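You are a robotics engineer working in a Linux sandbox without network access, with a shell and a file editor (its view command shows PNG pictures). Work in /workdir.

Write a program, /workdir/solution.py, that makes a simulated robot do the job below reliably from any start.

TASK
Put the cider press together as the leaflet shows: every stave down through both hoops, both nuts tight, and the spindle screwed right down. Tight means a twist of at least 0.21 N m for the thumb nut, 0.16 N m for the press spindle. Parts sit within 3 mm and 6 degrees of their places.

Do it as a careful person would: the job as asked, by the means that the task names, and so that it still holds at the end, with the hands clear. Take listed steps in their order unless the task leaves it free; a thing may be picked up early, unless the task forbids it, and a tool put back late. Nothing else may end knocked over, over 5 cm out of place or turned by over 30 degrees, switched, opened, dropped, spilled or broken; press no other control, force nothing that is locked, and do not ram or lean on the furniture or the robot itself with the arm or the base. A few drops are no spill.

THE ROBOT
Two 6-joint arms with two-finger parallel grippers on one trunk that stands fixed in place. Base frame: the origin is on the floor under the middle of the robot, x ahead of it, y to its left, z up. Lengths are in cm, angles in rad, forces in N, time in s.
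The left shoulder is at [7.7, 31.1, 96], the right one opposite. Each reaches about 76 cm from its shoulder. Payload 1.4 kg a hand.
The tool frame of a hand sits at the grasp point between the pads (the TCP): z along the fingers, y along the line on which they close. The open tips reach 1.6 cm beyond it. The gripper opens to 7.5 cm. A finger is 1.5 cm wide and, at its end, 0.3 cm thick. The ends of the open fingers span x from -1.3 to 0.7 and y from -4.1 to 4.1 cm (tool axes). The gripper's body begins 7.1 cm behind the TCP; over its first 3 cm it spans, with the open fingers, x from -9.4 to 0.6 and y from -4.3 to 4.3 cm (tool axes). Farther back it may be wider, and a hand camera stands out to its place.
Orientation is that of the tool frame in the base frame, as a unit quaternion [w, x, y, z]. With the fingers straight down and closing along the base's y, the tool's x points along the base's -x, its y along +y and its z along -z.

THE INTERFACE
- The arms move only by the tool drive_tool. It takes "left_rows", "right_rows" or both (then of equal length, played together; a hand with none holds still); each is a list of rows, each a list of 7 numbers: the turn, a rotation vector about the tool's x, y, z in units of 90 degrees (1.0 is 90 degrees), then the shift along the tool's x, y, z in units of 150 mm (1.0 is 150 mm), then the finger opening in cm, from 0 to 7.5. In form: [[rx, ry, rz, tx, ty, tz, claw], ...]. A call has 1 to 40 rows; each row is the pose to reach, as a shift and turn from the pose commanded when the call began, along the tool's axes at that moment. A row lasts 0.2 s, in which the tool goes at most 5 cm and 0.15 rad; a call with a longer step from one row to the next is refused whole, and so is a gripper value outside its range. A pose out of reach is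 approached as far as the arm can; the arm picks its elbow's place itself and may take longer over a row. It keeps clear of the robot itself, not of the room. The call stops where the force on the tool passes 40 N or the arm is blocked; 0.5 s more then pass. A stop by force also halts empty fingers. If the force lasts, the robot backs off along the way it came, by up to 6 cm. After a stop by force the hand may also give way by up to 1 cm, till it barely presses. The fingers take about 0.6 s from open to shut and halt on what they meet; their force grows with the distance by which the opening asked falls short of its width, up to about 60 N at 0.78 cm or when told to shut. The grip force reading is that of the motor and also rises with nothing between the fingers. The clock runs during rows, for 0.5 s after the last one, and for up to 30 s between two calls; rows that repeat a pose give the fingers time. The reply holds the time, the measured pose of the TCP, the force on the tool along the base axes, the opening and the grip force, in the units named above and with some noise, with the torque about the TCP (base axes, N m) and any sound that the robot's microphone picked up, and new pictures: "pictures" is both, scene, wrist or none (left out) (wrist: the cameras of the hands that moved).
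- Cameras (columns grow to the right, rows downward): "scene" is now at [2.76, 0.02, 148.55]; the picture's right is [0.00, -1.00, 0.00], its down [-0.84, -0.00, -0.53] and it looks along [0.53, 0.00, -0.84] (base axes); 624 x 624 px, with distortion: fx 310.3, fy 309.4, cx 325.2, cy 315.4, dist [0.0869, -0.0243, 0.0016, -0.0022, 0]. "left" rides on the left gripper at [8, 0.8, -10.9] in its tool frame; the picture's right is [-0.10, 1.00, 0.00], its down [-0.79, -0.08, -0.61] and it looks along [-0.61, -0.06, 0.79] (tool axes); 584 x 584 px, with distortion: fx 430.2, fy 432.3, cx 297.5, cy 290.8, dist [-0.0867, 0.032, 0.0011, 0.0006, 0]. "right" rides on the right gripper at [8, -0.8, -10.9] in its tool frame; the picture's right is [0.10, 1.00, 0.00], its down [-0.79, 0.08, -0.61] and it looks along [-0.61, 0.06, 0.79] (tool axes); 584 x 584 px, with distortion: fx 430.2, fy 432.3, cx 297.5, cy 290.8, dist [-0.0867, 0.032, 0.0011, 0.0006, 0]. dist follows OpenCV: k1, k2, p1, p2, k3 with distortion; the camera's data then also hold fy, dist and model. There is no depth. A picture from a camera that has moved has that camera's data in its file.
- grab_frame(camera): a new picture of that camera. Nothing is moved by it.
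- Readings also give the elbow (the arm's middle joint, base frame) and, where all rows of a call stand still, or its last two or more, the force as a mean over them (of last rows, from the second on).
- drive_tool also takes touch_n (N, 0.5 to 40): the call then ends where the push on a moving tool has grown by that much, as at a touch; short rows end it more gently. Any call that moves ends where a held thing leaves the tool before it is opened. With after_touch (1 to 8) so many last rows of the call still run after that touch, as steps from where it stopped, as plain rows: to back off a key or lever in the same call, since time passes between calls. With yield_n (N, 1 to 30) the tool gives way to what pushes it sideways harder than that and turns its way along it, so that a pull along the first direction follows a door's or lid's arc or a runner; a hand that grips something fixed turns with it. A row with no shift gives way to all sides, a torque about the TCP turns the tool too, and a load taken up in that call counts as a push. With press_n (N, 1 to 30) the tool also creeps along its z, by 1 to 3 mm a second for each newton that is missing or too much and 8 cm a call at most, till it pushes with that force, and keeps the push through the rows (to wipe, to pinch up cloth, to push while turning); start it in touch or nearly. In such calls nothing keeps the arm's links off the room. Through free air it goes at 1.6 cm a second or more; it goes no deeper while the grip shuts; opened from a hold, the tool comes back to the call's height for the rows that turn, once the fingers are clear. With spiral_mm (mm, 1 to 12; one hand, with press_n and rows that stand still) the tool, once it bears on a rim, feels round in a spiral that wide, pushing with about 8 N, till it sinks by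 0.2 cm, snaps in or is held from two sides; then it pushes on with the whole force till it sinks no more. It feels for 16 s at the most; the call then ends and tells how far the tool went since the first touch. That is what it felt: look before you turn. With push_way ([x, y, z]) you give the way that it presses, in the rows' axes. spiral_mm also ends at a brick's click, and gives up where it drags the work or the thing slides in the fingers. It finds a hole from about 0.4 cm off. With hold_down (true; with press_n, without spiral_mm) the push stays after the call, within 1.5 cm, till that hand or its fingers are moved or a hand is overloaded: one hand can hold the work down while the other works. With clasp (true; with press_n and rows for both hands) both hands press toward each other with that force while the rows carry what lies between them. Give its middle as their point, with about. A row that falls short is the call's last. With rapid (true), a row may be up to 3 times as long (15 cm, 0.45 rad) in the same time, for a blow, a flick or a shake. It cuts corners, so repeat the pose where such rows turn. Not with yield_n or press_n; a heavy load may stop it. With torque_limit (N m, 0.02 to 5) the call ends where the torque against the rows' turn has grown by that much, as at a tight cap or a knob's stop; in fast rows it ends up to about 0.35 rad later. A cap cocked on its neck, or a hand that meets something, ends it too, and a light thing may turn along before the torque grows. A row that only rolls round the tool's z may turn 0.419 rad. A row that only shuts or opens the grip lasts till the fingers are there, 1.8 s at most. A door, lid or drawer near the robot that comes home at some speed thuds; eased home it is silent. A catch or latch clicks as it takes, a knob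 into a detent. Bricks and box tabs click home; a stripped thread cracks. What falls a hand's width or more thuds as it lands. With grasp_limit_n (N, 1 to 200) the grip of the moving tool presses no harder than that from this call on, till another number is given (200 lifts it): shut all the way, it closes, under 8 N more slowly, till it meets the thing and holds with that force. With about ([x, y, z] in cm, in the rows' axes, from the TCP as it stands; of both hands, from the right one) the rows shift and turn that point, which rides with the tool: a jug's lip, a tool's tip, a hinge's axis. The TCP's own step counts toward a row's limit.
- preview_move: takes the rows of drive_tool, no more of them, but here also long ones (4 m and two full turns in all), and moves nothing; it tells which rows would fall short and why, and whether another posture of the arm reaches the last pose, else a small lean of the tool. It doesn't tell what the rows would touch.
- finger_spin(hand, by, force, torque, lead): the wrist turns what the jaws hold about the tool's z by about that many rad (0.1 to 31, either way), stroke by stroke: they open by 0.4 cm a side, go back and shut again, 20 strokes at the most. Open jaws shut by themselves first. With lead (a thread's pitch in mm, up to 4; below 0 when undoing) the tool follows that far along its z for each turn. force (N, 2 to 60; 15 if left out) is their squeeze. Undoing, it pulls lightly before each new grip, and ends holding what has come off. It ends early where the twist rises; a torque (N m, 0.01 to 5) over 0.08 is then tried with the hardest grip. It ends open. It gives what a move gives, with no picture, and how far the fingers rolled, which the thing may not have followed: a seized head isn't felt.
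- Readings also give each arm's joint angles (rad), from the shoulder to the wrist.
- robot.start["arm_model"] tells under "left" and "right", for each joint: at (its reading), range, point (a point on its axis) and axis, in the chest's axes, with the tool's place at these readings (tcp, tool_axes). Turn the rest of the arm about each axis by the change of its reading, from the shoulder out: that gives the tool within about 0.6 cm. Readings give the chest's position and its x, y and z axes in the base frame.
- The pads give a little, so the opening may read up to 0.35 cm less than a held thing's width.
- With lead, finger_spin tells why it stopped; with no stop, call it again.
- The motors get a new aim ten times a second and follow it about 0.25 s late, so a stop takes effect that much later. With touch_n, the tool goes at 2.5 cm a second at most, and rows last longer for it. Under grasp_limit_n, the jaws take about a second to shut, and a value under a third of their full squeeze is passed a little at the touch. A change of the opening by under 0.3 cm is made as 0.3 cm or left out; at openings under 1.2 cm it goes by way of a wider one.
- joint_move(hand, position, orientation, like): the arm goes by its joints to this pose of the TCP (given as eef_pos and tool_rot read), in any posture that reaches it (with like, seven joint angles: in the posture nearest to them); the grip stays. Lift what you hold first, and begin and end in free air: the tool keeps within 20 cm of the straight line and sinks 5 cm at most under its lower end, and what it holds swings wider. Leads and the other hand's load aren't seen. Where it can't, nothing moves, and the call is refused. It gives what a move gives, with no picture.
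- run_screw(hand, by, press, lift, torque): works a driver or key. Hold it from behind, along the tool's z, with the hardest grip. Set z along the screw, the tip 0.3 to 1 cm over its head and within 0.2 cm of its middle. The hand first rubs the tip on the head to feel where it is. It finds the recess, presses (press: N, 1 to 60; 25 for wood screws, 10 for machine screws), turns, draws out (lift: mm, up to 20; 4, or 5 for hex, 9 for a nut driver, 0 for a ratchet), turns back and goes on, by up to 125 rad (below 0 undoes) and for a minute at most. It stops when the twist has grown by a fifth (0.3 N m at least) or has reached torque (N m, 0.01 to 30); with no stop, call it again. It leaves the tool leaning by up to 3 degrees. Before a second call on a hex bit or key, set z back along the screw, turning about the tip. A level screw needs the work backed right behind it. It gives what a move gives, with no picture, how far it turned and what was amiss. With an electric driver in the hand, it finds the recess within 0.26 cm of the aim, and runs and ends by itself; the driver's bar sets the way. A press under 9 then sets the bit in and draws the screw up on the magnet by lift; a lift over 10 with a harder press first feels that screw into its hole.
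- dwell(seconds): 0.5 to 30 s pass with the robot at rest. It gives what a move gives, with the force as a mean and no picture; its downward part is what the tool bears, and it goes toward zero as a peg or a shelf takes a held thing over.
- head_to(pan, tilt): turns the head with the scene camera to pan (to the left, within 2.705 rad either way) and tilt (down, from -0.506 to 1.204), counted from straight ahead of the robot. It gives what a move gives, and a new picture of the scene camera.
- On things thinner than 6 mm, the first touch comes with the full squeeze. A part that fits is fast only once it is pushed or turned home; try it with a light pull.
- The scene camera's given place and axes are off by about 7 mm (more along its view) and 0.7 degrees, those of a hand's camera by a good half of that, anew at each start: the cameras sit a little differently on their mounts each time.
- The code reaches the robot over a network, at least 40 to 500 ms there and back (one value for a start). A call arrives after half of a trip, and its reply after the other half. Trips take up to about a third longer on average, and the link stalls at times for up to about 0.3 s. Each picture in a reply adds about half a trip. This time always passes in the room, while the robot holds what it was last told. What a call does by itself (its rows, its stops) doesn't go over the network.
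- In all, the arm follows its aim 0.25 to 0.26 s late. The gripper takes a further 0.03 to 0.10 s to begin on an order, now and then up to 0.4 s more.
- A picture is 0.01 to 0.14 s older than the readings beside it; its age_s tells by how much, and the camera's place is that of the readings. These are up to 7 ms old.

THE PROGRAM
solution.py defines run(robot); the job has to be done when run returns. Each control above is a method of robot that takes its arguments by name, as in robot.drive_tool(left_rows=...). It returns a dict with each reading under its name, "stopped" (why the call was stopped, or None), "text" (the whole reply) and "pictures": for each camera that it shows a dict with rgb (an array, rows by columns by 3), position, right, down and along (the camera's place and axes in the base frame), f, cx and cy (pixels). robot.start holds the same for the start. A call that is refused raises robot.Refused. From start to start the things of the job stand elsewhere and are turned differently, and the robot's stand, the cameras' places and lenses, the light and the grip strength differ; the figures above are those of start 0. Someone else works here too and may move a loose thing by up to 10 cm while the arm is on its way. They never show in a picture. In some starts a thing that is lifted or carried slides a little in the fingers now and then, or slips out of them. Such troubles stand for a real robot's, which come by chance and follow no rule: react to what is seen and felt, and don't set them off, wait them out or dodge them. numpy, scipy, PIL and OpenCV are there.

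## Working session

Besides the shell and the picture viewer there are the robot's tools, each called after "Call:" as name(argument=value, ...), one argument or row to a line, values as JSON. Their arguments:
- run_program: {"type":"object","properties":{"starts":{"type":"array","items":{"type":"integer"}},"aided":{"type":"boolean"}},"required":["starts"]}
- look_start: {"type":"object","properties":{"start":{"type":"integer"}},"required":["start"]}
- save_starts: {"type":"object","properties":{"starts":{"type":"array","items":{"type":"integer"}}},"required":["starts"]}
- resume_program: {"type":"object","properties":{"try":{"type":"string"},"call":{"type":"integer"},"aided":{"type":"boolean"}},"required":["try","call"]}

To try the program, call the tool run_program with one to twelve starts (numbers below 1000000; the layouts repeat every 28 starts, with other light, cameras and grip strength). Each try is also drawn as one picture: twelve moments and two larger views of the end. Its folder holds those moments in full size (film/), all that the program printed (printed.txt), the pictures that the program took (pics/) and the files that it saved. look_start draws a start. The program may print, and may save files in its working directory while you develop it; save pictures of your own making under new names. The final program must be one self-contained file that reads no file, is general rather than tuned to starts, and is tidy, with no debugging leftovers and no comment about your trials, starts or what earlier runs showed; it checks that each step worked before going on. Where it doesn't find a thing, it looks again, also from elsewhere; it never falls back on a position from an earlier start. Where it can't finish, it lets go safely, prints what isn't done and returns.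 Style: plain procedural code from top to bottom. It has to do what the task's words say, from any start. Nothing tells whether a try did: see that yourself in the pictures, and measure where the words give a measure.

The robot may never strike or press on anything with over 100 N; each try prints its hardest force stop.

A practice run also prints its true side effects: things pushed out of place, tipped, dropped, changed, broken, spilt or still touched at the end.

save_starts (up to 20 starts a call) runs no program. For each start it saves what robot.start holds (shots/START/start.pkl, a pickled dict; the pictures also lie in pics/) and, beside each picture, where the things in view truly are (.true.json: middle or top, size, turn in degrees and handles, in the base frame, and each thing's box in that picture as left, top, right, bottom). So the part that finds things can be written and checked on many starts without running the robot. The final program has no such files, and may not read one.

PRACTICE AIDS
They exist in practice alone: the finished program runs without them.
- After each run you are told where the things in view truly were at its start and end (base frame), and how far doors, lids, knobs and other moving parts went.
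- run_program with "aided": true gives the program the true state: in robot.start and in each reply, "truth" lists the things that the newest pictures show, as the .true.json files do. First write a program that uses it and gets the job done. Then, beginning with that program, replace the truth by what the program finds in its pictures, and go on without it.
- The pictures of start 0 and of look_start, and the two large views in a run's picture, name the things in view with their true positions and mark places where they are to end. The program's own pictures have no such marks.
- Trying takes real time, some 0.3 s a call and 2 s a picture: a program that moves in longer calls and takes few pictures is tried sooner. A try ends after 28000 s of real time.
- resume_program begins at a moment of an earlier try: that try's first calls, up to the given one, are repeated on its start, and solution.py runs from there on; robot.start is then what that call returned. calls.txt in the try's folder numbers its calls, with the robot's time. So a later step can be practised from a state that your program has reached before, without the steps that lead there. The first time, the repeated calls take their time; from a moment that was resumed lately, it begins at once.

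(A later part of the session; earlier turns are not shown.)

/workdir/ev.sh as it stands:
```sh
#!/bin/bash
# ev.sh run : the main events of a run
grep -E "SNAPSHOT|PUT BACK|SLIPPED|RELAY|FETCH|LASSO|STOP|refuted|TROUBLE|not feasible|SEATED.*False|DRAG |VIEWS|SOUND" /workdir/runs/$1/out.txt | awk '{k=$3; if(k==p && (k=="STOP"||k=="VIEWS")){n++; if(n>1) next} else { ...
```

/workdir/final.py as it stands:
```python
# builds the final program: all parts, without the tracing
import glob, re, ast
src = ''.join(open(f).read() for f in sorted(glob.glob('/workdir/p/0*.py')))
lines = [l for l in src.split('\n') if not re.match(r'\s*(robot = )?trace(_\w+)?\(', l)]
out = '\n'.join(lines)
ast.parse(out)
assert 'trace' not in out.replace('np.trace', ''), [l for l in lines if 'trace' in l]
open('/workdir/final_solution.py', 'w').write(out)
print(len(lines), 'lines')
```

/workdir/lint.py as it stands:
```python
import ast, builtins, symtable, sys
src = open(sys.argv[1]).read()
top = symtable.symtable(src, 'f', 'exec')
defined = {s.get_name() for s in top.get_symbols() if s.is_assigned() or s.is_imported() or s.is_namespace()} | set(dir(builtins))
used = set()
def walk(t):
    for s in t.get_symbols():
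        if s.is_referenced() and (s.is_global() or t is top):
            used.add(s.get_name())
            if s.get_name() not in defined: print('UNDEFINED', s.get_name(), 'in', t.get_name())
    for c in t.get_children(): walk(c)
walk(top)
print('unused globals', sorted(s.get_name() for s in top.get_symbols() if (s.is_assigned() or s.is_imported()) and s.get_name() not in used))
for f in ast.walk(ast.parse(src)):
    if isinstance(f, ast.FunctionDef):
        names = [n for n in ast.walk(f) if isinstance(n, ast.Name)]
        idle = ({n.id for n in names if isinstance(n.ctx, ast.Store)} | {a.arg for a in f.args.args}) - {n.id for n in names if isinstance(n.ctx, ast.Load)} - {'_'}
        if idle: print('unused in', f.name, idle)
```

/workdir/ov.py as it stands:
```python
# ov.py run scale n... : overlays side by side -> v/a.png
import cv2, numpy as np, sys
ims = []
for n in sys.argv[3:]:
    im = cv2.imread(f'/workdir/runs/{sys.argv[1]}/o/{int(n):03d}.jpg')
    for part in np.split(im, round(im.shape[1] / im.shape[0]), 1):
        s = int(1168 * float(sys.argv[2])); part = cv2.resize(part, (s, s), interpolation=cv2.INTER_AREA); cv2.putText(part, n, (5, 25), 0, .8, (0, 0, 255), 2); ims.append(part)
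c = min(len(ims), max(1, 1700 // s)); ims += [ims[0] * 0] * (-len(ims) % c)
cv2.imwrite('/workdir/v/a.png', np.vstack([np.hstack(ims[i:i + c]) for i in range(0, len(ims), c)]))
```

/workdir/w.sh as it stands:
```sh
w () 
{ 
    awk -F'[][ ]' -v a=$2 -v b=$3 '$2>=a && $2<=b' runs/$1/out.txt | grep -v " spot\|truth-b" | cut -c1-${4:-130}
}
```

Call:
run_program(
  starts=[425,433,451,462],
  aided=true,
)

```text
start 425: the program ran to its end; ended at 790 s after 311 calls; force stops 0; side effects: none; picture: runs/045_start425/film.png
truly, at the start (base frame, cm): press pan middle [56.4, -4.0, 83.0], turned -94.0 degrees; hoop frame middle [58.0, -34.1, 77.1], turned -82.0 degrees; stave middle [46.5, 38.1, 79.1], turned -101.0 degrees; stave middle [45.7, 33.6, 79.1], turned -101.0 degrees; stave middle [44.8, 29.1, 79.1], turned -101.0 degrees; stave middle [44.0, 24.5, 79.1], turned -101.0 degrees; stave middle [43.1, 20.0, 79.1], turned -101.0 degrees; stave middle [51.6, 37.2, 79.1], turned -101.0 degrees; stave middle [50.8, 32.6, 79.1], turned -101.0 degrees; stave middle [49.9, 28.1, 79.1], turned -101.0 degrees; stave middle [49.1, 23.6, 79.1], turned -101.0 degrees; stave middle [48.2, 19.1, 79.1], turned -101.0 degrees; wooden plunger middle [37.8, -10.8, 79.2], turned -138.0 degrees; crossbeam middle [68.3, 30.0, 75.1], turned -44.0 degrees; spacer sleeve middle [40.3, -21.6, 76.8], turned 114.0 degrees; spacer sleeve middle [46.7, -26.3, 76.8], turned 145.0 degrees
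truly, at the end (base frame, cm): press pan middle [40.8, -0.3, 83.0], turned -101.0 degrees; hoop frame middle [42.2, -0.5, 80.1], turned 79.0 degrees; stave middle [46.5, 38.1, 79.1], turned -101.0 degrees; stave middle [45.7, 33.6, 79.1], turned -101.0 degrees; stave middle [44.8, 29.1, 79.1], turned -101.0 degrees; stave middle [44.0, 24.5, 79.1], turned -101.0 degrees; stave middle [43.1, 20.0, 79.1], turned -101.0 degrees; stave middle [51.6, 37.2, 79.1], turned -101.0 degrees; stave middle [50.8, 32.6, 79.1], turned -101.0 degrees; stave middle [49.9, 28.1, 79.1], turned -101.0 degrees; stave middle [49.1, 23.6, 79.1], turned -101.0 degrees; stave middle [48.2, 19.1, 79.1], turned -101.0 degrees; wooden plunger middle [46.4, -48.2, 79.2], turned 148.0 degrees; crossbeam middle [42.1, -0.6, 89.9], turned -101.0 degrees; spacer sleeve middle [40.5, -9.0, 86.0], turned 179.0 degrees; spacer sleeve middle [43.8, 7.7, 86.0], turned -135.0 degrees
upset hoop [-0.00 -0.00 -1.00]
hoop seated
upset beam [-0.00 1.00 0.01]
beam seated
The press is put together.

start 433: the program ran to its end; ended at 915 s after 324 calls; force stops 0; side effects: none; picture: runs/045_start433/film.png
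truly, at the start (base frame, cm): press pan middle [55.3, 1.5, 83.0], turned 179.0 degrees; hoop frame middle [66.6, -38.8, 77.1], turned -43.0 degrees; stave middle [38.0, 41.2, 79.1], turned -89.0 degrees; stave middle [38.0, 36.6, 79.1], turned -89.0 degrees; stave middle [38.1, 32.0, 79.1], turned -89.0 degrees; stave middle [38.2, 27.4, 79.1], turned -89.0 degrees; stave middle [38.2, 22.8, 79.1], turned -89.0 degrees; stave middle [43.2, 41.3, 79.1], turned -89.0 degrees; stave middle [43.2, 36.7, 79.1], turned -89.0 degrees; stave middle [43.3, 32.1, 79.1], turned -89.0 degrees; stave middle [43.4, 27.5, 79.1], turned -89.0 degrees; stave middle [43.4, 22.9, 79.1], turned -89.0 degrees; wooden plunger middle [35.7, -12.3, 79.2], turned 8.0 degrees; crossbeam middle [59.4, 32.6, 75.1], turned 168.0 degrees; spacer sleeve middle [61.8, -17.3, 76.8], turned -39.0 degrees; spacer sleeve middle [42.1, -39.6, 76.8], turned 5.0 degrees
truly, at the end (base frame, cm): press pan middle [45.5, 6.6, 83.0], turned -177.0 degrees; hoop frame middle [45.6, 5.2, 80.1], turned 4.0 degrees; stave middle [38.0, 41.2, 79.1], turned -89.0 degrees; stave middle [38.0, 36.6, 79.1], turned -89.0 degrees; stave middle [38.1, 32.0, 79.1], turned -89.0 degrees; stave middle [38.2, 27.4, 79.1], turned -89.0 degrees; stave middle [38.2, 22.8, 79.1], turned -89.0 degrees; stave middle [43.2, 41.3, 79.1], turned -89.0 degrees; stave middle [43.2, 36.7, 79.1], turned -89.0 degrees; stave middle [43.3, 32.1, 79.1], turned -89.0 degrees; stave middle [43.4, 27.5, 79.1], turned -89.0 degrees; stave middle [43.4, 22.9, 79.1], turned -89.0 degrees; wooden plunger middle [35.7, -12.3, 79.2], turned 8.0 degrees; crossbeam middle [45.6, 5.2, 89.9], turned -177.0 degrees; spacer sleeve middle [37.1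, 4.7, 86.0], turned 26.0 degrees; spacer sleeve middle [54.1, 5.7, 86.0], turned 83.0 degrees
upset hoop [0.00 0.00 -1.00]
hoop seated
upset beam [-0.01 1.00 -0.01]
beam seated
The press is put together.

start 451: the program ran to its end; ended at 975 s after 371 calls; force stops 1, the hardest at 43 N; side effects: none; picture: runs/045_start451/film.png
truly, at the start (base frame, cm): press pan middle [55.1, 0.4, 83.0], turned -173.0 degrees; hoop frame middle [63.2, -27.6, 77.1], turned 93.0 degrees; stave middle [39.7, 44.1, 79.1], turned -95.0 degrees; stave middle [39.3, 39.5, 79.1], turned -95.0 degrees; stave middle [38.9, 34.9, 79.1], turned -95.0 degrees; stave middle [38.5, 30.4, 79.1], turned -95.0 degrees; stave middle [38.0, 25.8, 79.1], turned -95.0 degrees; stave middle [44.9, 43.6, 79.1], turned -95.0 degrees; stave middle [44.5, 39.0, 79.1], turned -95.0 degrees; stave middle [44.1, 34.5, 79.1], turned -95.0 degrees; stave middle [43.6, 29.9, 79.1], turned -95.0 degrees; stave middle [43.2, 25.3, 79.1], turned -95.0 degrees; wooden plunger middle [41.0, -32.1, 79.2], turned 77.0 degrees; crossbeam middle [53.0, 23.1, 75.1], turned -79.0 degrees; spacer sleeve middle [53.2, -33.4, 76.8], turned -95.0 degrees; spacer sleeve middle [33.6, -22.9, 76.8], turned 154.0 degrees
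truly, at the end (base frame, cm): press pan middle [44.8, 6.1, 83.0], turned 175.0 degrees; hoop frame middle [44.6, 4.8, 80.1], turned 175.0 degrees; stave middle [39.7, 44.1, 79.1], turned -95.0 degrees; stave middle [39.3, 39.5, 79.1], turned -95.0 degrees; stave middle [38.9, 34.9, 79.1], turned -95.0 degrees; stave middle [38.5, 30.4, 79.1], turned -95.0 degrees; stave middle [38.0, 25.8, 79.1], turned -95.0 degrees; stave middle [44.9, 43.6, 79.1], turned -95.0 degrees; stave middle [44.5, 39.0, 79.1], turned -95.0 degrees; stave middle [44.1, 34.5, 79.1], turned -95.0 degrees; stave middle [43.6, 29.9, 79.1], turned -95.0 degrees; stave middle [43.2, 25.3, 79.1], turned -95.0 degrees; wooden plunger middle [41.0, -32.1, 79.2], turned 77.0 degrees; crossbeam middle [44.6, 4.7, 89.9], turned -5.0 degrees; spacer sleeve middle [36.2, 5.5, 86.0], turned -143.0 degrees; spacer sleeve middle [53.1, 4.0, 86.0], turned 167.0 degrees
upset hoop [-0.02 0.06 -1.00]
hoop seated
upset beam [0.01 0.00 -1.00]
beam seated
The press is put together.

start 462: the program ran to its end; ended at 1187 s after 477 calls; force stops 0; side effects: none; picture: runs/045_start462/film.png
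truly, at the start (base frame, cm): press pan middle [58.9, -12.4, 83.0], turned 1.0 degrees; hoop frame middle [67.9, -52.5, 77.1], turned -97.0 degrees; stave middle [48.7, 21.9, 79.1], turned -93.0 degrees; stave middle [48.5, 17.3, 79.1], turned -93.0 degrees; stave middle [48.3, 12.7, 79.1], turned -93.0 degrees; stave middle [48.1, 8.1, 79.1], turned -93.0 degrees; stave middle [47.8, 3.6, 79.1], turned -93.0 degrees; stave middle [53.9, 21.7, 79.1], turned -93.0 degrees; stave middle [53.7, 17.1, 79.1], turned -93.0 degrees; stave middle [53.5, 12.5, 79.1], turned -93.0 degrees; stave middle [53.3, 7.9, 79.1], turned -93.0 degrees; stave middle [53.0, 3.3, 79.1], turned -93.0 degrees; wooden plunger middle [48.1, -33.8, 79.2], turned -15.0 degrees; crossbeam middle [68.9, 25.1, 75.1], turned 95.0 degrees; spacer sleeve middle [51.4, -46.5, 76.8], turned -1.0 degrees; thumb nut middle [44.1, -57.3, 74.8], turned -113.0 degrees
truly, at the end (base frame, cm): press pan middle [55.1, -13.0, 83.0], turned -2.0 degrees; hoop frame middle [55.1, -11.6, 80.1], turned 179.0 degrees; stave middle [48.7, 21.9, 79.1], turned -93.0 degrees; stave middle [48.5, 17.3, 79.1], turned -93.0 degrees; stave middle [48.3, 12.7, 79.1], turned -93.0 degrees; stave middle [48.1, 8.1, 79.1], turned -93.0 degrees; stave middle [47.8, 3.6, 79.1], turned -93.0 degrees; stave middle [53.9, 21.7, 79.1], turned -93.0 degrees; stave middle [53.7, 17.1, 79.1], turned -93.0 degrees; stave middle [53.5, 12.5, 79.1], turned -93.0 degrees; stave middle [53.3, 7.9, 79.1], turned -93.0 degrees; stave middle [53.0, 3.3, 79.1], turned -93.0 degrees; wooden plunger middle [59.2, -44.0, 79.2], turned -46.0 degrees; crossbeam middle [55.0, -11.5, 89.9], turned 178.0 degrees; spacer sleeve middle [46.6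, -11.3, 86.0], turned 86.0 degrees; spacer sleeve middle [63.6, -11.8, 86.0], turned -61.0 degrees
upset hoop [-0.31 0.95 -0.00]
hoop seated
upset beam [-0.01 -0.00 -1.00]
beam seated
The press is put together.
```

```bash
cd /workdir; ./ev.sh 045_start451 170 | head -50; echo; ./ev.sh 045_start462 170 | head -50
```

```text
[43 68] SNAPSHOT survey call 43 real 81 cpu 17
[47 74]   VIEWS 1 spindle (left left) ()
[47 74] RELAY beam left 0.67 [52.66 23.07 74.00] [56.21 46.79 74.00]
[60 122] DRAG 8.50 [-10.39 6.00 0.00] (right 0.02)
[74 160] STOP (right) right hand out of reach, approached as far as the arm can ((0.20 0.50 -0.50))
[77 168]   VIEWS 2 pan (left right) (((44.30 0.70 83.00) 0))
[82 181]   VIEWS 3 pan (right left) (((44.30 0.70 83.00) 0))
[82 181] DRAG -8.50 [2.33 8.69 0.00] (left 0.02)
[98 218]   VIEWS 4 pan (left right) (((44.80 6.10 83.00) 0))
[98 218] SNAPSHOT pan call 98 real 276 cpu 73
[98 218] RELAY hoop right 0.20 [63.07 -26.85 73.99] [45.88 -39.34 80.02]
[117 281]   VIEWS 5 hoop (right right) (((45.10 -43.00 80.00) 90))
[117 281] RELAY hoop right 0.20 [45.97 -39.44 79.92] [56.82 -32.32 80.20]
[133 336] refuted sleeve 0.13 47
[135 340]   VIEWS 6 hoop (right right) (((56.80 -33.00 77.50) 177))
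[135 340]   VIEWS 7 sleeve (right right) (((53.70 -32.80 76.80) 0) ((33.60 -22.90 76.80) 0))
[135 340] SNAPSHOT uphoop call 135 real 448 cpu 140
[135 340] RELAY hoop right 0.12 [57.24 -32.37 80.48] [54.59 -37.40 80.02]
[154 406]   VIEWS 8 hoop (right right) (((55.50 -35.20 80.00) 90))
[183 473] SNAPSHOT hoop call 183 real 603 cpu 174
[216 555]   VIEWS 9 sleeve (right right) (((53.70 -25.80 75.00) 90) ((53.10 4.00 86.00) 0))
[222 576]   VIEWS 10 sleeve (left right) (((53.70 -25.80 75.00) 90) ((53.10 4.00 86.00) 0))
[243 613] STOP (right) stopped in row 9 (right hand): the force on the tool passed its limit at 43 N (the readings are from after the stop); the commanded pose is now the
[256 630] RELAY beam left 0.54 [56.12 46.81 74.00] [43.11 -17.94 84.00]
[277 694]   VIEWS 11 beam (left right) (((42.90 -17.40 84.00) 90))
[277 694] RELAY beam right 0.75 [43.09 -17.99 83.87] [63.58 -47.76 76.31]
[295 740]   VIEWS 12 beam (right right) (((62.90 -48.40 75.20) 179))
[295 740] SNAPSHOT upbeam call 295 real 938 cpu 239
[295 740] RELAY beam right 0.42 [63.42 -47.62 76.07] [34.14 -36.10 84.00]
[297 769] RELAY beam right 0.35 [63.18 -48.35 76.15] [36.37 -13.35 84.00]
[316 824]   VIEWS 13 beam (left right) (((38.60 -15.80 75.10) 180))
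[316 824] RELAY beam right 0.24 [38.69 -15.28 76.16] [39.88 -48.37 84.00]
[335 895]   VIEWS 14 beam (right right) (((40.00 -48.20 84.00) 90))
[364 951] SNAPSHOT beam call 364 real 1218 cpu 317
[371 975] SNAPSHOT end call 371 real 1237 cpu 319

[39 58] SNAPSHOT survey call 39 real 67 cpu 13
[43 65]   VIEWS 1 spindle (right left) ()
[43 65] LASSO nut (right 0.65)
[64 110] RELAY plunger right 0.92 [47.51 -33.29 74.00] [58.67 -43.28 74.00]
[77 152] RELAY sleeve right 0.92 [63.61 -37.99 74.00] [51.23 -41.12 74.00]
[90 202] DRAG 8.50 [0.00 -15.00 0.00] (right 0.02)
[106 240]   VIEWS 2 pan (right right) (((59.30 -20.60 83.00) 0))
[106 240] DRAG -8.50 [-4.50 -7.79 0.00] (right 0.02)
[122 278]   VIEWS 3 pan (right right) (((55.80 -24.00 83.00) 0))
[122 278] DRAG -8.50 [-0.78 -2.90 0.00] (left 0.02)
[137 314] STOP (right) right hand out of reach, approached as far as the arm can ((1.10 0.50 -0.10))
[142 328]   VIEWS 4 pan (right right) (((54.90 -26.50 83.00) 0))
[142 328] RELAY spindle right 0.25 [73.20 -0.41 76.23] [48.25 -73.29 76.29]
[162 400]   VIEWS 5 spindle (right right) ()
[162 400] DRAG 8.50 [6.00 10.39 0.00] (right 0.02)
[178 444]   VIEWS 6 pan (right right) (((66.10 -23.40 83.00) 0))
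[178 444] DRAG -8.50 [-7.50 12.99 0.00] (right 0.02)
[194 482]   VIEWS 7 pan (right right) (((60.80 -16.20 83.00) 0))
[194 482] DRAG -8.50 [-3.00 0.00 0.00] (right 0.02)
[210 516]   VIEWS 8 pan (right right) (((57.60 -17.50 83.00) 0))
[210 516] DRAG -8.50 [-1.55 5.80 0.00] (left 0.02)
[227 558]   VIEWS 9 pan (right left) (((54.80 -14.50 83.00) 0))
[227 558] DRAG 8.50 [0.00 3.00 0.00] (right 0.02)
[245 604]   VIEWS 10 pan (right left) (((55.10 -13.00 83.00) 0))
[245 604] SNAPSHOT pan call 245 real 714 cpu 197
[245 604] RELAY hoop right 0.20 [53.38 -57.48 74.00] [53.53 -24.39 80.02]
[265 675]   VIEWS 11 hoop (right right) (((53.50 -25.10 79.30) 23))
[265 675] RELAY hoop right 0.20 [53.07 -23.06 76.44] [56.51 -24.82 80.02]
[284 740]   VIEWS 12 hoop (right right) (((59.30 -30.90 80.00) 90))
[284 740] SNAPSHOT uphoop call 284 real 919 cpu 288
[284 740] RELAY hoop right 0.04 [58.06 -27.01 80.01] [53.69 -29.89 80.02]
[303 795] refuted sleeve 0.12 42
[303 795]   VIEWS 13 hoop (right right) (((54.40 -33.70 80.00) 90))
[303 795]   VIEWS 14 sleeve (right right) (((51.40 -46.50 76.80) 0) ((51.90 -42.00 76.80) 0))
[331 862] SNAPSHOT hoop call 331 real 1063 cpu 320
[359 919]   VIEWS 15 sleeve (right right) (((46.70 -11.30 86.00) 0) ((51.10 -38.70 75.00) 90))
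[386 965] RELAY beam left 0.29 [68.30 26.06 73.99] [60.98 33.42 84.00]
[405 1006]   VIEWS 16 beam (left left) (((62.40 31.30 84.00) 90))
[405 1006] RELAY beam left 0.51 [61.26 33.28 83.94] [53.50 34.64 76.31]
[423 1053]   VIEWS 17 beam (left left) (((55.10 32.90 75.20) 180))
[423 1053] SNAPSHOT upbeam call 423 real 1307 cpu 370
[423 1053] RELAY beam left 0.10 [54.34 33.82 76.14] [50.40 33.44 84.00]
[441 1109]   VIEWS 18 beam (left left) (((51.70 32.50 84.00) 90))
[471 1170] SNAPSHOT beam call 471 real 1460 cpu 394
[477 1187] SNAPSHOT end call 477 real 1473 cpu 395
```

```bash
cd /workdir && source w.sh; w 045_start451 222 256 170 | grep -v "  see"; echo; w 045_start451 117 135 150; echo; w 045_start462 245 266 150
```

```text
[222 576]   VIEWS 10 sleeve (left right) (((53.70 -25.80 75.00) 90) ((53.10 4.00 86.00) 0))
[222 576] PLAN sleeve right 0.67 1.96 0.00 54.72
[223 584] in sight sleeve 1.00
[224 584] PLAN sleeve right 0.55 1.96 0.00 49.79
[225 586] in sight sleeve 1.00
[227 588] in sight sleeve 1.00
[229 591] at grip sleeve [0.16 0.11 0.19 0.00 -0.01 -0.00] (-2.70 0.00 3.80)
[230 592] width 1.90 1.96 4.76 54.40
[238 605] over sleeve (0.04 9.55 0.01)
[239 607] near sleeve (0.04 9.16 0.01)
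[240 610] felt sleeve (0.06 7.89 0.00) (0.70 0.50 0.80)
[242 610] in sleeve (0.05 7.86 0.00) True
[243 610] newkey stops so far 1, the hardest at 43 N
[243 610] newkey stopped in row 9 (right hand) the force on the tool passed its limit at 43 N (the readings are from after the 
[243 613] STOP (right) stopped in row 9 (right hand): the force on the tool passed its limit at 43 N (the readings are from after the stop); the commanded pose is now the
[243 613] down sleeve (0.29 6.67 0.03) (-0.20 -2.10 0.10)
[247 617] over sleeve (0.29 9.68 0.08)
[248 619] near sleeve (0.12 8.99 0.01)
[249 622] felt sleeve (0.02 7.81 0.00) (-0.70 -0.10 0.60)
[251 622] in sleeve (0.05 7.80 0.01) True
[252 627] down sleeve (0.10 0.15 0.00) (-0.80 0.40 1.20)
[256 630] SEATED sleeve True (0.07 0.02 0.01)
[256 630] RELAY beam left 0.54 [56.12 46.81 74.00] [43.11 -17.94 84.00]

[117 281]   see56 r lea:0/0.00 plu:27/0.70 sle:80/0.75 nut:39/0.75 |u|=1.8
[117 281]   VIEWS 5 hoop (right right) (((45.10 -43.00 80.00) 90))
[117 281]   see57 r hoo:1175/0.70 plu:27/0.74 sle:80/0.75 nut:39/0.78 |u|=1.0
[117 281] RELAY hoop right 0.20 [45.97 -39.44 79.92] [56.82 -32.32 80.20]
[118 309] in sight hoop 0.72
[119 309]   see58 r hoo:1500/0.72 plu:55/0.61 sle:56/0.63 nut:35/0.53 |u|=1.9
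[120 312] in sight hoop 0.64
[121 312]   see59 r hoo:1450/0.73 plu:37/0.68 sle:24/0.17 |u|=3.3
[122 314] at grip hoop [0.03 0.01 0.04 0.01 -0.00 -0.00] (0.00 -0.20 1.30)
[123 316] width 1.93 1.98 4.78 55.00
[126 325]   see60 r hoo:1332/0.09 lea:55/0.41 sle:87/0.07 |u|=0.2
[126 325]   see61 r hoo:1144/0.58 lea:57/0.41 sle:23/0.01 |u|=2.5
[131 332]   see62 r hoo:1256/0.24 sle:48/0.08 |u|=0.0
[131 332]   see63 r hoo:1250/0.24 sle:48/0.08 |u|=0.0
[131 332]   see64 r hoo:1252/0.24 sle:48/0.08 |u|=0.0
[133 336]   see65 r lea:88/0.64 plu:36/0.60 sle:47/0.03 |u|=1.2
[133 336]   see66 r sle:47/0.13 |u|=0.0
[133 336] refuted sleeve 0.13 47
[135 340]   see67 r lea:73/0.52 pan:192/0.53 rac:28/0.57 sta:14/0.53 sta:33/0.39 sta:3/0.15 sta:24/0.23 sta:2/0.45 sta:9/0.19 sta:7/0.29 sta:6/0.18 pl
[135 340]   VIEWS 6 hoop (right right) (((56.80 -33.00 77.50) 177))
[135 340]   see68 r hoo:1263/0.62 lea:72/0.53 pan:192/0.54 rac:28/0.57 sta:14/0.53 sta:33/0.39 sta:3/0.16 sta:24/0.22 sta:2/0.45 sta:9/0.19 sta:7/0.29
[135 340]   VIEWS 7 sleeve (right right) (((53.70 -32.80 76.80) 0) ((33.60 -22.90 76.80) 0))
[135 340]   see69 r sle:47/0.26 lea:72/0.54 pan:181/0.53 rac:28/0.58 sta:14/0.53 sta:33/0.39 sta:3/0.16 sta:24/0.22 sta:2/0.45 sta:9/0.19 sta:7/0.29 s
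[135 340] UPSET hoop [-0.02 0.06 -1.00] ([-0.25 -0.60 0.11] 177)
[135 340] SNAPSHOT uphoop call 135 real 448 cpu 140
[135 340] RELAY hoop right 0.12 [57.24 -32.37 80.48] [54.59 -37.40 80.02]

[245 604]   see78 l lea:102/0.57 rac:20/0.60 sta:68/0.47 sta:32/0.55 sta:28/0.59 hoo:614/0.45 plu:50/0.62 blo:87/0.70 spi:7/0.62 sle:28/0.47 sle:37/0.
[245 604]   VIEWS 10 pan (right left) (((55.10 -13.00 83.00) 0))
[245 604]   see79 l pan:667/0.54 lea:100/0.58 rac:20/0.60 sta:68/0.47 sta:32/0.56 sta:28/0.59 hoo:614/0.45 plu:50/0.62 blo:87/0.70 spi:7/0.64 sle:28/0
[245 604] pan at [54.53 -10.82 73.90] [0.12 -0.26 -0.04 0.00 -0.00 0.01] 16.48
[245 604] SNAPSHOT pan call 245 real 714 cpu 197
[245 604] RELAY hoop right 0.20 [53.38 -57.48 74.00] [53.53 -24.39 80.02]
[246 636] in sight hoop 0.73
[247 636]   see80 r hoo:1873/0.53 plu:78/0.54 sle:87/0.63 sle:55/0.59 |u|=2.3
[248 639] in sight hoop 0.60
[249 639]   see81 r hoo:1976/0.53 plu:83/0.57 sle:93/0.65 sle:66/0.66 nut:36/0.48 |u|=1.5
[250 641] at grip hoop [0.12 0.15 0.22 -0.00 -0.00 0.00] (-1.20 -0.90 1.10)
[251 642] width 1.92 1.98 4.78 55.00
[254 651]   see82 r hoo:1737/0.60 lea:126/0.49 pan:212/0.43 blo:50/0.43 |u|=2.6
[259 659]   see83 r hoo:1048/0.09 pan:265/0.30 |u|=1.7
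[259 659]   see84 r hoo:1133/0.09 pan:255/0.29 |u|=1.6
[259 659]   see85 r hoo:1052/0.09 pan:268/0.30 |u|=1.7
[262 666]   see86 r lea:100/0.51 pan:604/0.34 rac:26/0.63 sta:54/0.36 sta:2/0.47 sta:37/0.32 sta:7/0.13 bea:33/0.66 plu:75/0.60 blo:41/0.53 |u|=2.5
[265 675]   see87 r lea:77/0.65 pan:270/0.44 plu:105/0.60 spi:44/0.74 sle:31/0.62 sle:49/0.61 nut:7/0.23 nut:44/0.56 |u|=1.9
[265 675]   VIEWS 11 hoop (right right) (((53.50 -25.10 79.30) 23))
[265 675]   see88 r hoo:1267/0.54 lea:77/0.65 pan:212/0.56 plu:105/0.60 spi:44/0.76 sle:31/0.62 sle:49/0.62 nut:7/0.23 nut:44/0.56 |u|=1.0
[265 675] RELAY hoop right 0.20 [53.07 -23.06 76.44] [56.51 -24.82 80.02]
[266 710] in sight hoop 0.65
```

```bash
cd /workdir && python ov.py 045_start462 0.45 82 83 88; sed -n 254,260p runs/045_start462/calls.txt
```

```text
254 650.8 s grab_frame
255 653.6 s drive_tool
256 655.6 s drive_tool
257 656.6 s drive_tool
258 658.8 s drive_tool
259 658.9 s grab_frame
260 662.0 s drive_tool
```

View /workdir/v/a.png

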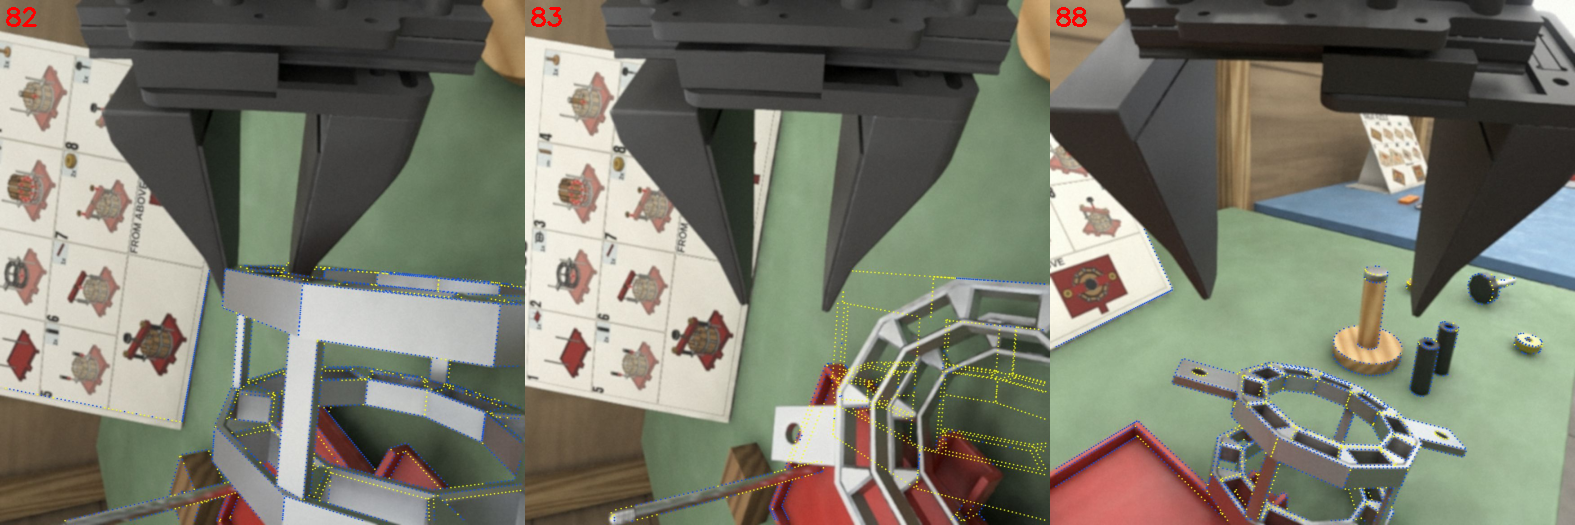

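```bash
cd /workdir && python final.py && python lint.py final_solution.py; cp -r p p_046; cp final_solution.py final_046.py; cp final_solution.py solution.py; python -m pyflakes solution.py 2>/dev/null | head; wc -l solution.py; diff final_041.py solution.py; grep -n "trace\|truth\|DEV\|open(" solution.py | head; cat fk.sh
```

```text
2519 lines
unused globals ['finger_solids', 'hand_balls', 'rig_solids', 'run']
2518 solution.py
1114c1114,1115
<              plunger=[0 * EX, 1.864 * EX], spindle=[1.57 * EX, 1.28 * EX, np.pi * EX], beam=[0 * EX, 1.57 * EX, 2.8 * EX], hoop=[0 * EX, np.pi * EX])
---
>              plunger=[0 * EX, 1.864 * EX], spindle=[1.57 * EX, 1.28 * EX, np.pi * EX],
>              beam=[0 * EX, 1.571 * EX, np.pi * EX, 1.571 * EY], hoop=[0 * EX, 1.494 * EX + .485 * EY, 1.494 * EX - .485 * EY, np.pi * EX])
1293,1295c1294,1299
<     """Tells whether nearly all of a thing lies inside a picture."""
<     uv = to_pixel(cam, flat(cam['T'], carried(T, SKIN[kind])))
<     return ((uv > 8) & (uv < cam['size'] - 8)).all(1).mean() > (.3 if kind == 'leaflet' else .9)
---
>     """Tells whether nearly all of a thing lies inside a picture.
> 
>     The hoop frame's lugs do not count: that would favour the guesses that turn them into view.
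>     """
>     uv = to_pixel(cam, flat(cam['T'], carried(T, skin(BULK[kind][:1]) if kind == 'hoop' else SKIN[kind])))
>     return ((uv > 8) & (uv < cam['size'] - 8)).all(1).mean() > dict(leaflet=.3, hoop=.8).get(kind, .9)
1311c1315,1317
<     possible = not any_way or on or gap > -.8 and outside[:, 2].min() > TABLE - .6 and (gap < .8 or not propped)
---
>     # What it leans on may be lost as well.
>     borne = not propped or gap < .8 or any(other is not thing and norm(pivot(other) - middle) < 12 for other in lost_things())
>     possible = not any_way or on or borne and gap > -.8 and outside[:, 2].min() > TABLE - .6
1322a1329,1334
> def lugs_elsewhere(T):
>     """The poses in which the hoops may be where they are at T, but their lugs are not."""
>     turned = T @ pose(turn(UP, np.arange(5) * np.pi / 5))
>     return np.concatenate([turned[1:], turned @ pose(turn(EX, np.pi), HOOP_TOP * UP)])
> 
> 
1343a1356,1357
>     if kind == 'hoop' and any_way and found and found[0]['score'] > .4:
>         found += [fit_guess(thing, own, cams, any_way, T, None, found[0]['propped']) for T in lugs_elsewhere(found[0]['T'])]
1414a1429,1434
> def fallen_beam_grips(roll, across):
>     """Grips on a beam that has rolled over, by which it can be stood on its end."""
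>     T, across, cost = grips([([x, 0, 0], [0, 180], across, .04 * abs(x)) for x in (-6, -3, 3, 6)], TILTS[np.abs(TILTS) < 70])
>     return pose(turn(EX, roll), BEAM_TOP / 2 * UP) @ T, across, cost
> 
> 
1432c1452
<     """Grips on the upper hoop, with one finger inside it."""
---
>     """Grips on a hoop, with one finger inside it."""
1448c1468,1469
<     hoop=joined(GRIPS['hoop'], wall_grips(range(18, 360, 36), 2.3, .3), wall_grips(FLATS, 1.98, .15, 5.65, .6, FAR_TILTS)),
---
>     hoop=joined(GRIPS['hoop'], wall_grips(range(18, 360, 36), 2.3, .3), wall_grips(FLATS, 1.98, .15, 5.65, .6, FAR_TILTS),
>                 wall_grips(range(0, 360, 36), 1.98, .1, .85, 0., 180 + TILTS)),
1451c1472
<     beam=joined(GRIPS['beam'], bush_grips()),
---
>     beam=joined(GRIPS['beam'], bush_grips(), fallen_beam_grips(np.pi, 3.2), *[fallen_beam_grips(s * np.pi / 2, BEAM_TOP) for s in (-1, 1)]),
1584c1605
<     if thing['kind'] == 'beam' and len(with_riders(rack)) == 1:
---
>     if thing['kind'] == 'beam' and not way.any() and len(with_riders(rack)) == 1:
1821a1843,1849
> def best_opening(hand, T, openings):
>     """The one of some openings that leaves the fingers most room on their way to or from a grip at T."""
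>     way = np.array([[backed(T, back)] * len(openings) for back in (0, 1, 2, 4, APPROACH)])
>     gap = clearance(hand, way, openings, obstacles())
>     return openings[(np.minimum(gap, 1.2).mean(0) + 4 * np.minimum(gap.min(0) - .1, 0) + .02 * openings).argmax()]
> 
> 
1824,1829c1852,1854
<     hand, grip = plan['hand'], plan['grip']
<     planned, openings = thing['T'], np.minimum(plan['across'] + np.arange(JAW_GAP, 3, .25), 7.5)
<     way = np.array([[backed(planned @ grip, back)] * len(openings) for back in (0, 1, 2, 4, APPROACH)])
<     gap = clearance(hand, way, openings, obstacles())
<     opening = openings[(np.minimum(gap, 1.2).mean(0) + 4 * np.minimum(gap.min(0) - .1, 0) + .02 * openings).argmax()]
<     if not travel(hand, way[-1, 0], opening, then=way[:1, 0]):
---
>     hand, grip, planned = plan['hand'], plan['grip'], thing['T']
>     opening = best_opening(hand, planned @ grip, np.minimum(plan['across'] + np.arange(JAW_GAP, 3, .25), 7.5))
>     if not travel(hand, backed(planned @ grip, APPROACH), opening, then=[planned @ grip]):
1875,1876c1900,1901
<     thing, opening = held(hand), width(hand) + .8
<     set_jaws(hand, opening)
---
>     thing = held(hand)
>     set_jaws(hand, width(hand) + .8)
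1878a1904,1906
>     # A finger that rubs over or under a lying part would drag it along.
>     if not on and not upright(T):
>         set_jaws(hand, best_opening(hand, aimed(hand), np.minimum(width(hand) + np.arange(0, 2.2, .35), 7.5)))
2071a2100,2109
> def uncover():
>     """Moves the parts that lean on something, since what could not be found may lie under them."""
>     for thing in loose_parts() if lost_things() else []:
>         ways = RESTS[thing['kind']]
>         tilts = np.arccos(np.clip([thing['T'][2, 2], *(rot(way)[2, 2] for way in ways)], -1, 1))
>         if not thing['lost'] and not thing['on'] and np.abs(tilts[1:] - tilts[0]).min() > .07:
>             if plan := relay_plan(thing, lambda T: dict(worth=9), ways):
>                 relay(thing, plan)
> 
> 
2078c2116
<     ways, middle = RESTS[thing['kind']], seat_pose(seats[0])[:3, 3]
---
>     ways, middle = RESTS[thing['kind']][:1 if upright(thing['T']) else None], seat_pose(seats[0])[:3, 3]
2429a2468
>     uncover()
#!/bin/bash
# fk.sh layout[:seed]... : fake on two cores
cd /workdir; export OMP_NUM_THREADS=1
printf '%s\n' "$@" | xargs -P 2 -I{} bash -c 'a={}; k=${a%%:*}; [[ $a == *:* ]] && export SEED=${a##*:}; timeout 1500 python fake.py $k > /tmp/fk_$a.txt 2>&1; cat /tmp/fk_$a.txt | tr -d "\n\047" | sed "s/The press is put together./OK/; s/fell \[\] //; s/moved \[\] //; s/reach 0//; s/fetch 0 //; s/lasso 0 //" | cut -c1-300; echo' | grep .
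```

```bash
cd /workdir && timeout 570 ./fk.sh 7:1 4:2 14:3 20:4
```

```text
(no output)
```

```bash
cd /workdir; pgrep -af fake.py; for f in /tmp/fk_7:1.txt /tmp/fk_4:2.txt /tmp/fk_14:3.txt /tmp/fk_20:4.txt; do echo "== $f"; ls -l $f 2>/dev/null; tail -5 $f 2>/dev/null | cut -c1-300; done; md5sum solution.py final_046.py
```

```text
== /tmp/fk_7:1.txt
-rw-r--r-- 1 agent agent 354 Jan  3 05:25 /tmp/fk_7:1.txt
7 1 The press is put together. The spindle was tightened to a reading of 0.50 N m. The nut was tightened to a reading of 0.50 N m. The nut was tightened to a reading of 0.50 N m.    t=1115 calls=417 pics=233 cpu=55 awk 6.4 drags 2 fetch 0 lasso 0 relays ['spindle'] minworth 0.25 drops ['1.2'] stroke
== /tmp/fk_4:2.txt
-rw-r--r-- 1 agent agent 383 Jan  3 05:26 /tmp/fk_4:2.txt
4 2 The press is put together. The spindle was tightened to a reading of 0.50 N m. The nut was tightened to a reading of 0.50 N m. The nut was tightened to a reading of 0.50 N m.    t=1197 calls=441 pics=252 cpu=120 awk 5.6 drags 3 fetch 0 lasso 5 relays ['plunger', 'beam', 'spindle'] minworth 0.42 
== /tmp/fk_14:3.txt
-rw-r--r-- 1 agent agent 815 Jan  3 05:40 /tmp/fk_14:3.txt
14 3 Trouble: I cannot reach to put in the stave Trouble: I cannot reach to put in the stave Trouble: I cannot reach to put in the stave Trouble: I cannot reach to put in the stave Trouble: I cannot reach to put in the stave    t=1427 calls=646 pics=317 cpu=868 awk 14.6 drags 5 fetch 0 lasso 1 relay
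== /tmp/fk_20:4.txt
-rw-r--r-- 1 agent agent 361 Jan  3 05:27 /tmp/fk_20:4.txt
20 4 The press is put together. The spindle was tightened to a reading of 0.50 N m. The nut was tightened to a reading of 0.50 N m. The nut was tightened to a reading of 0.50 N m.    t=1066 calls=376 pics=223 cpu=50 awk 0.3 drags 1 fetch 0 lasso 0 relays ['hoop'] minworth 0.18 drops ['1.2', '0.6'] s
4ed532fdab2f18592178dcf80242e232  solution.py
4ed532fdab2f18592178dcf80242e232  final_046.py
```

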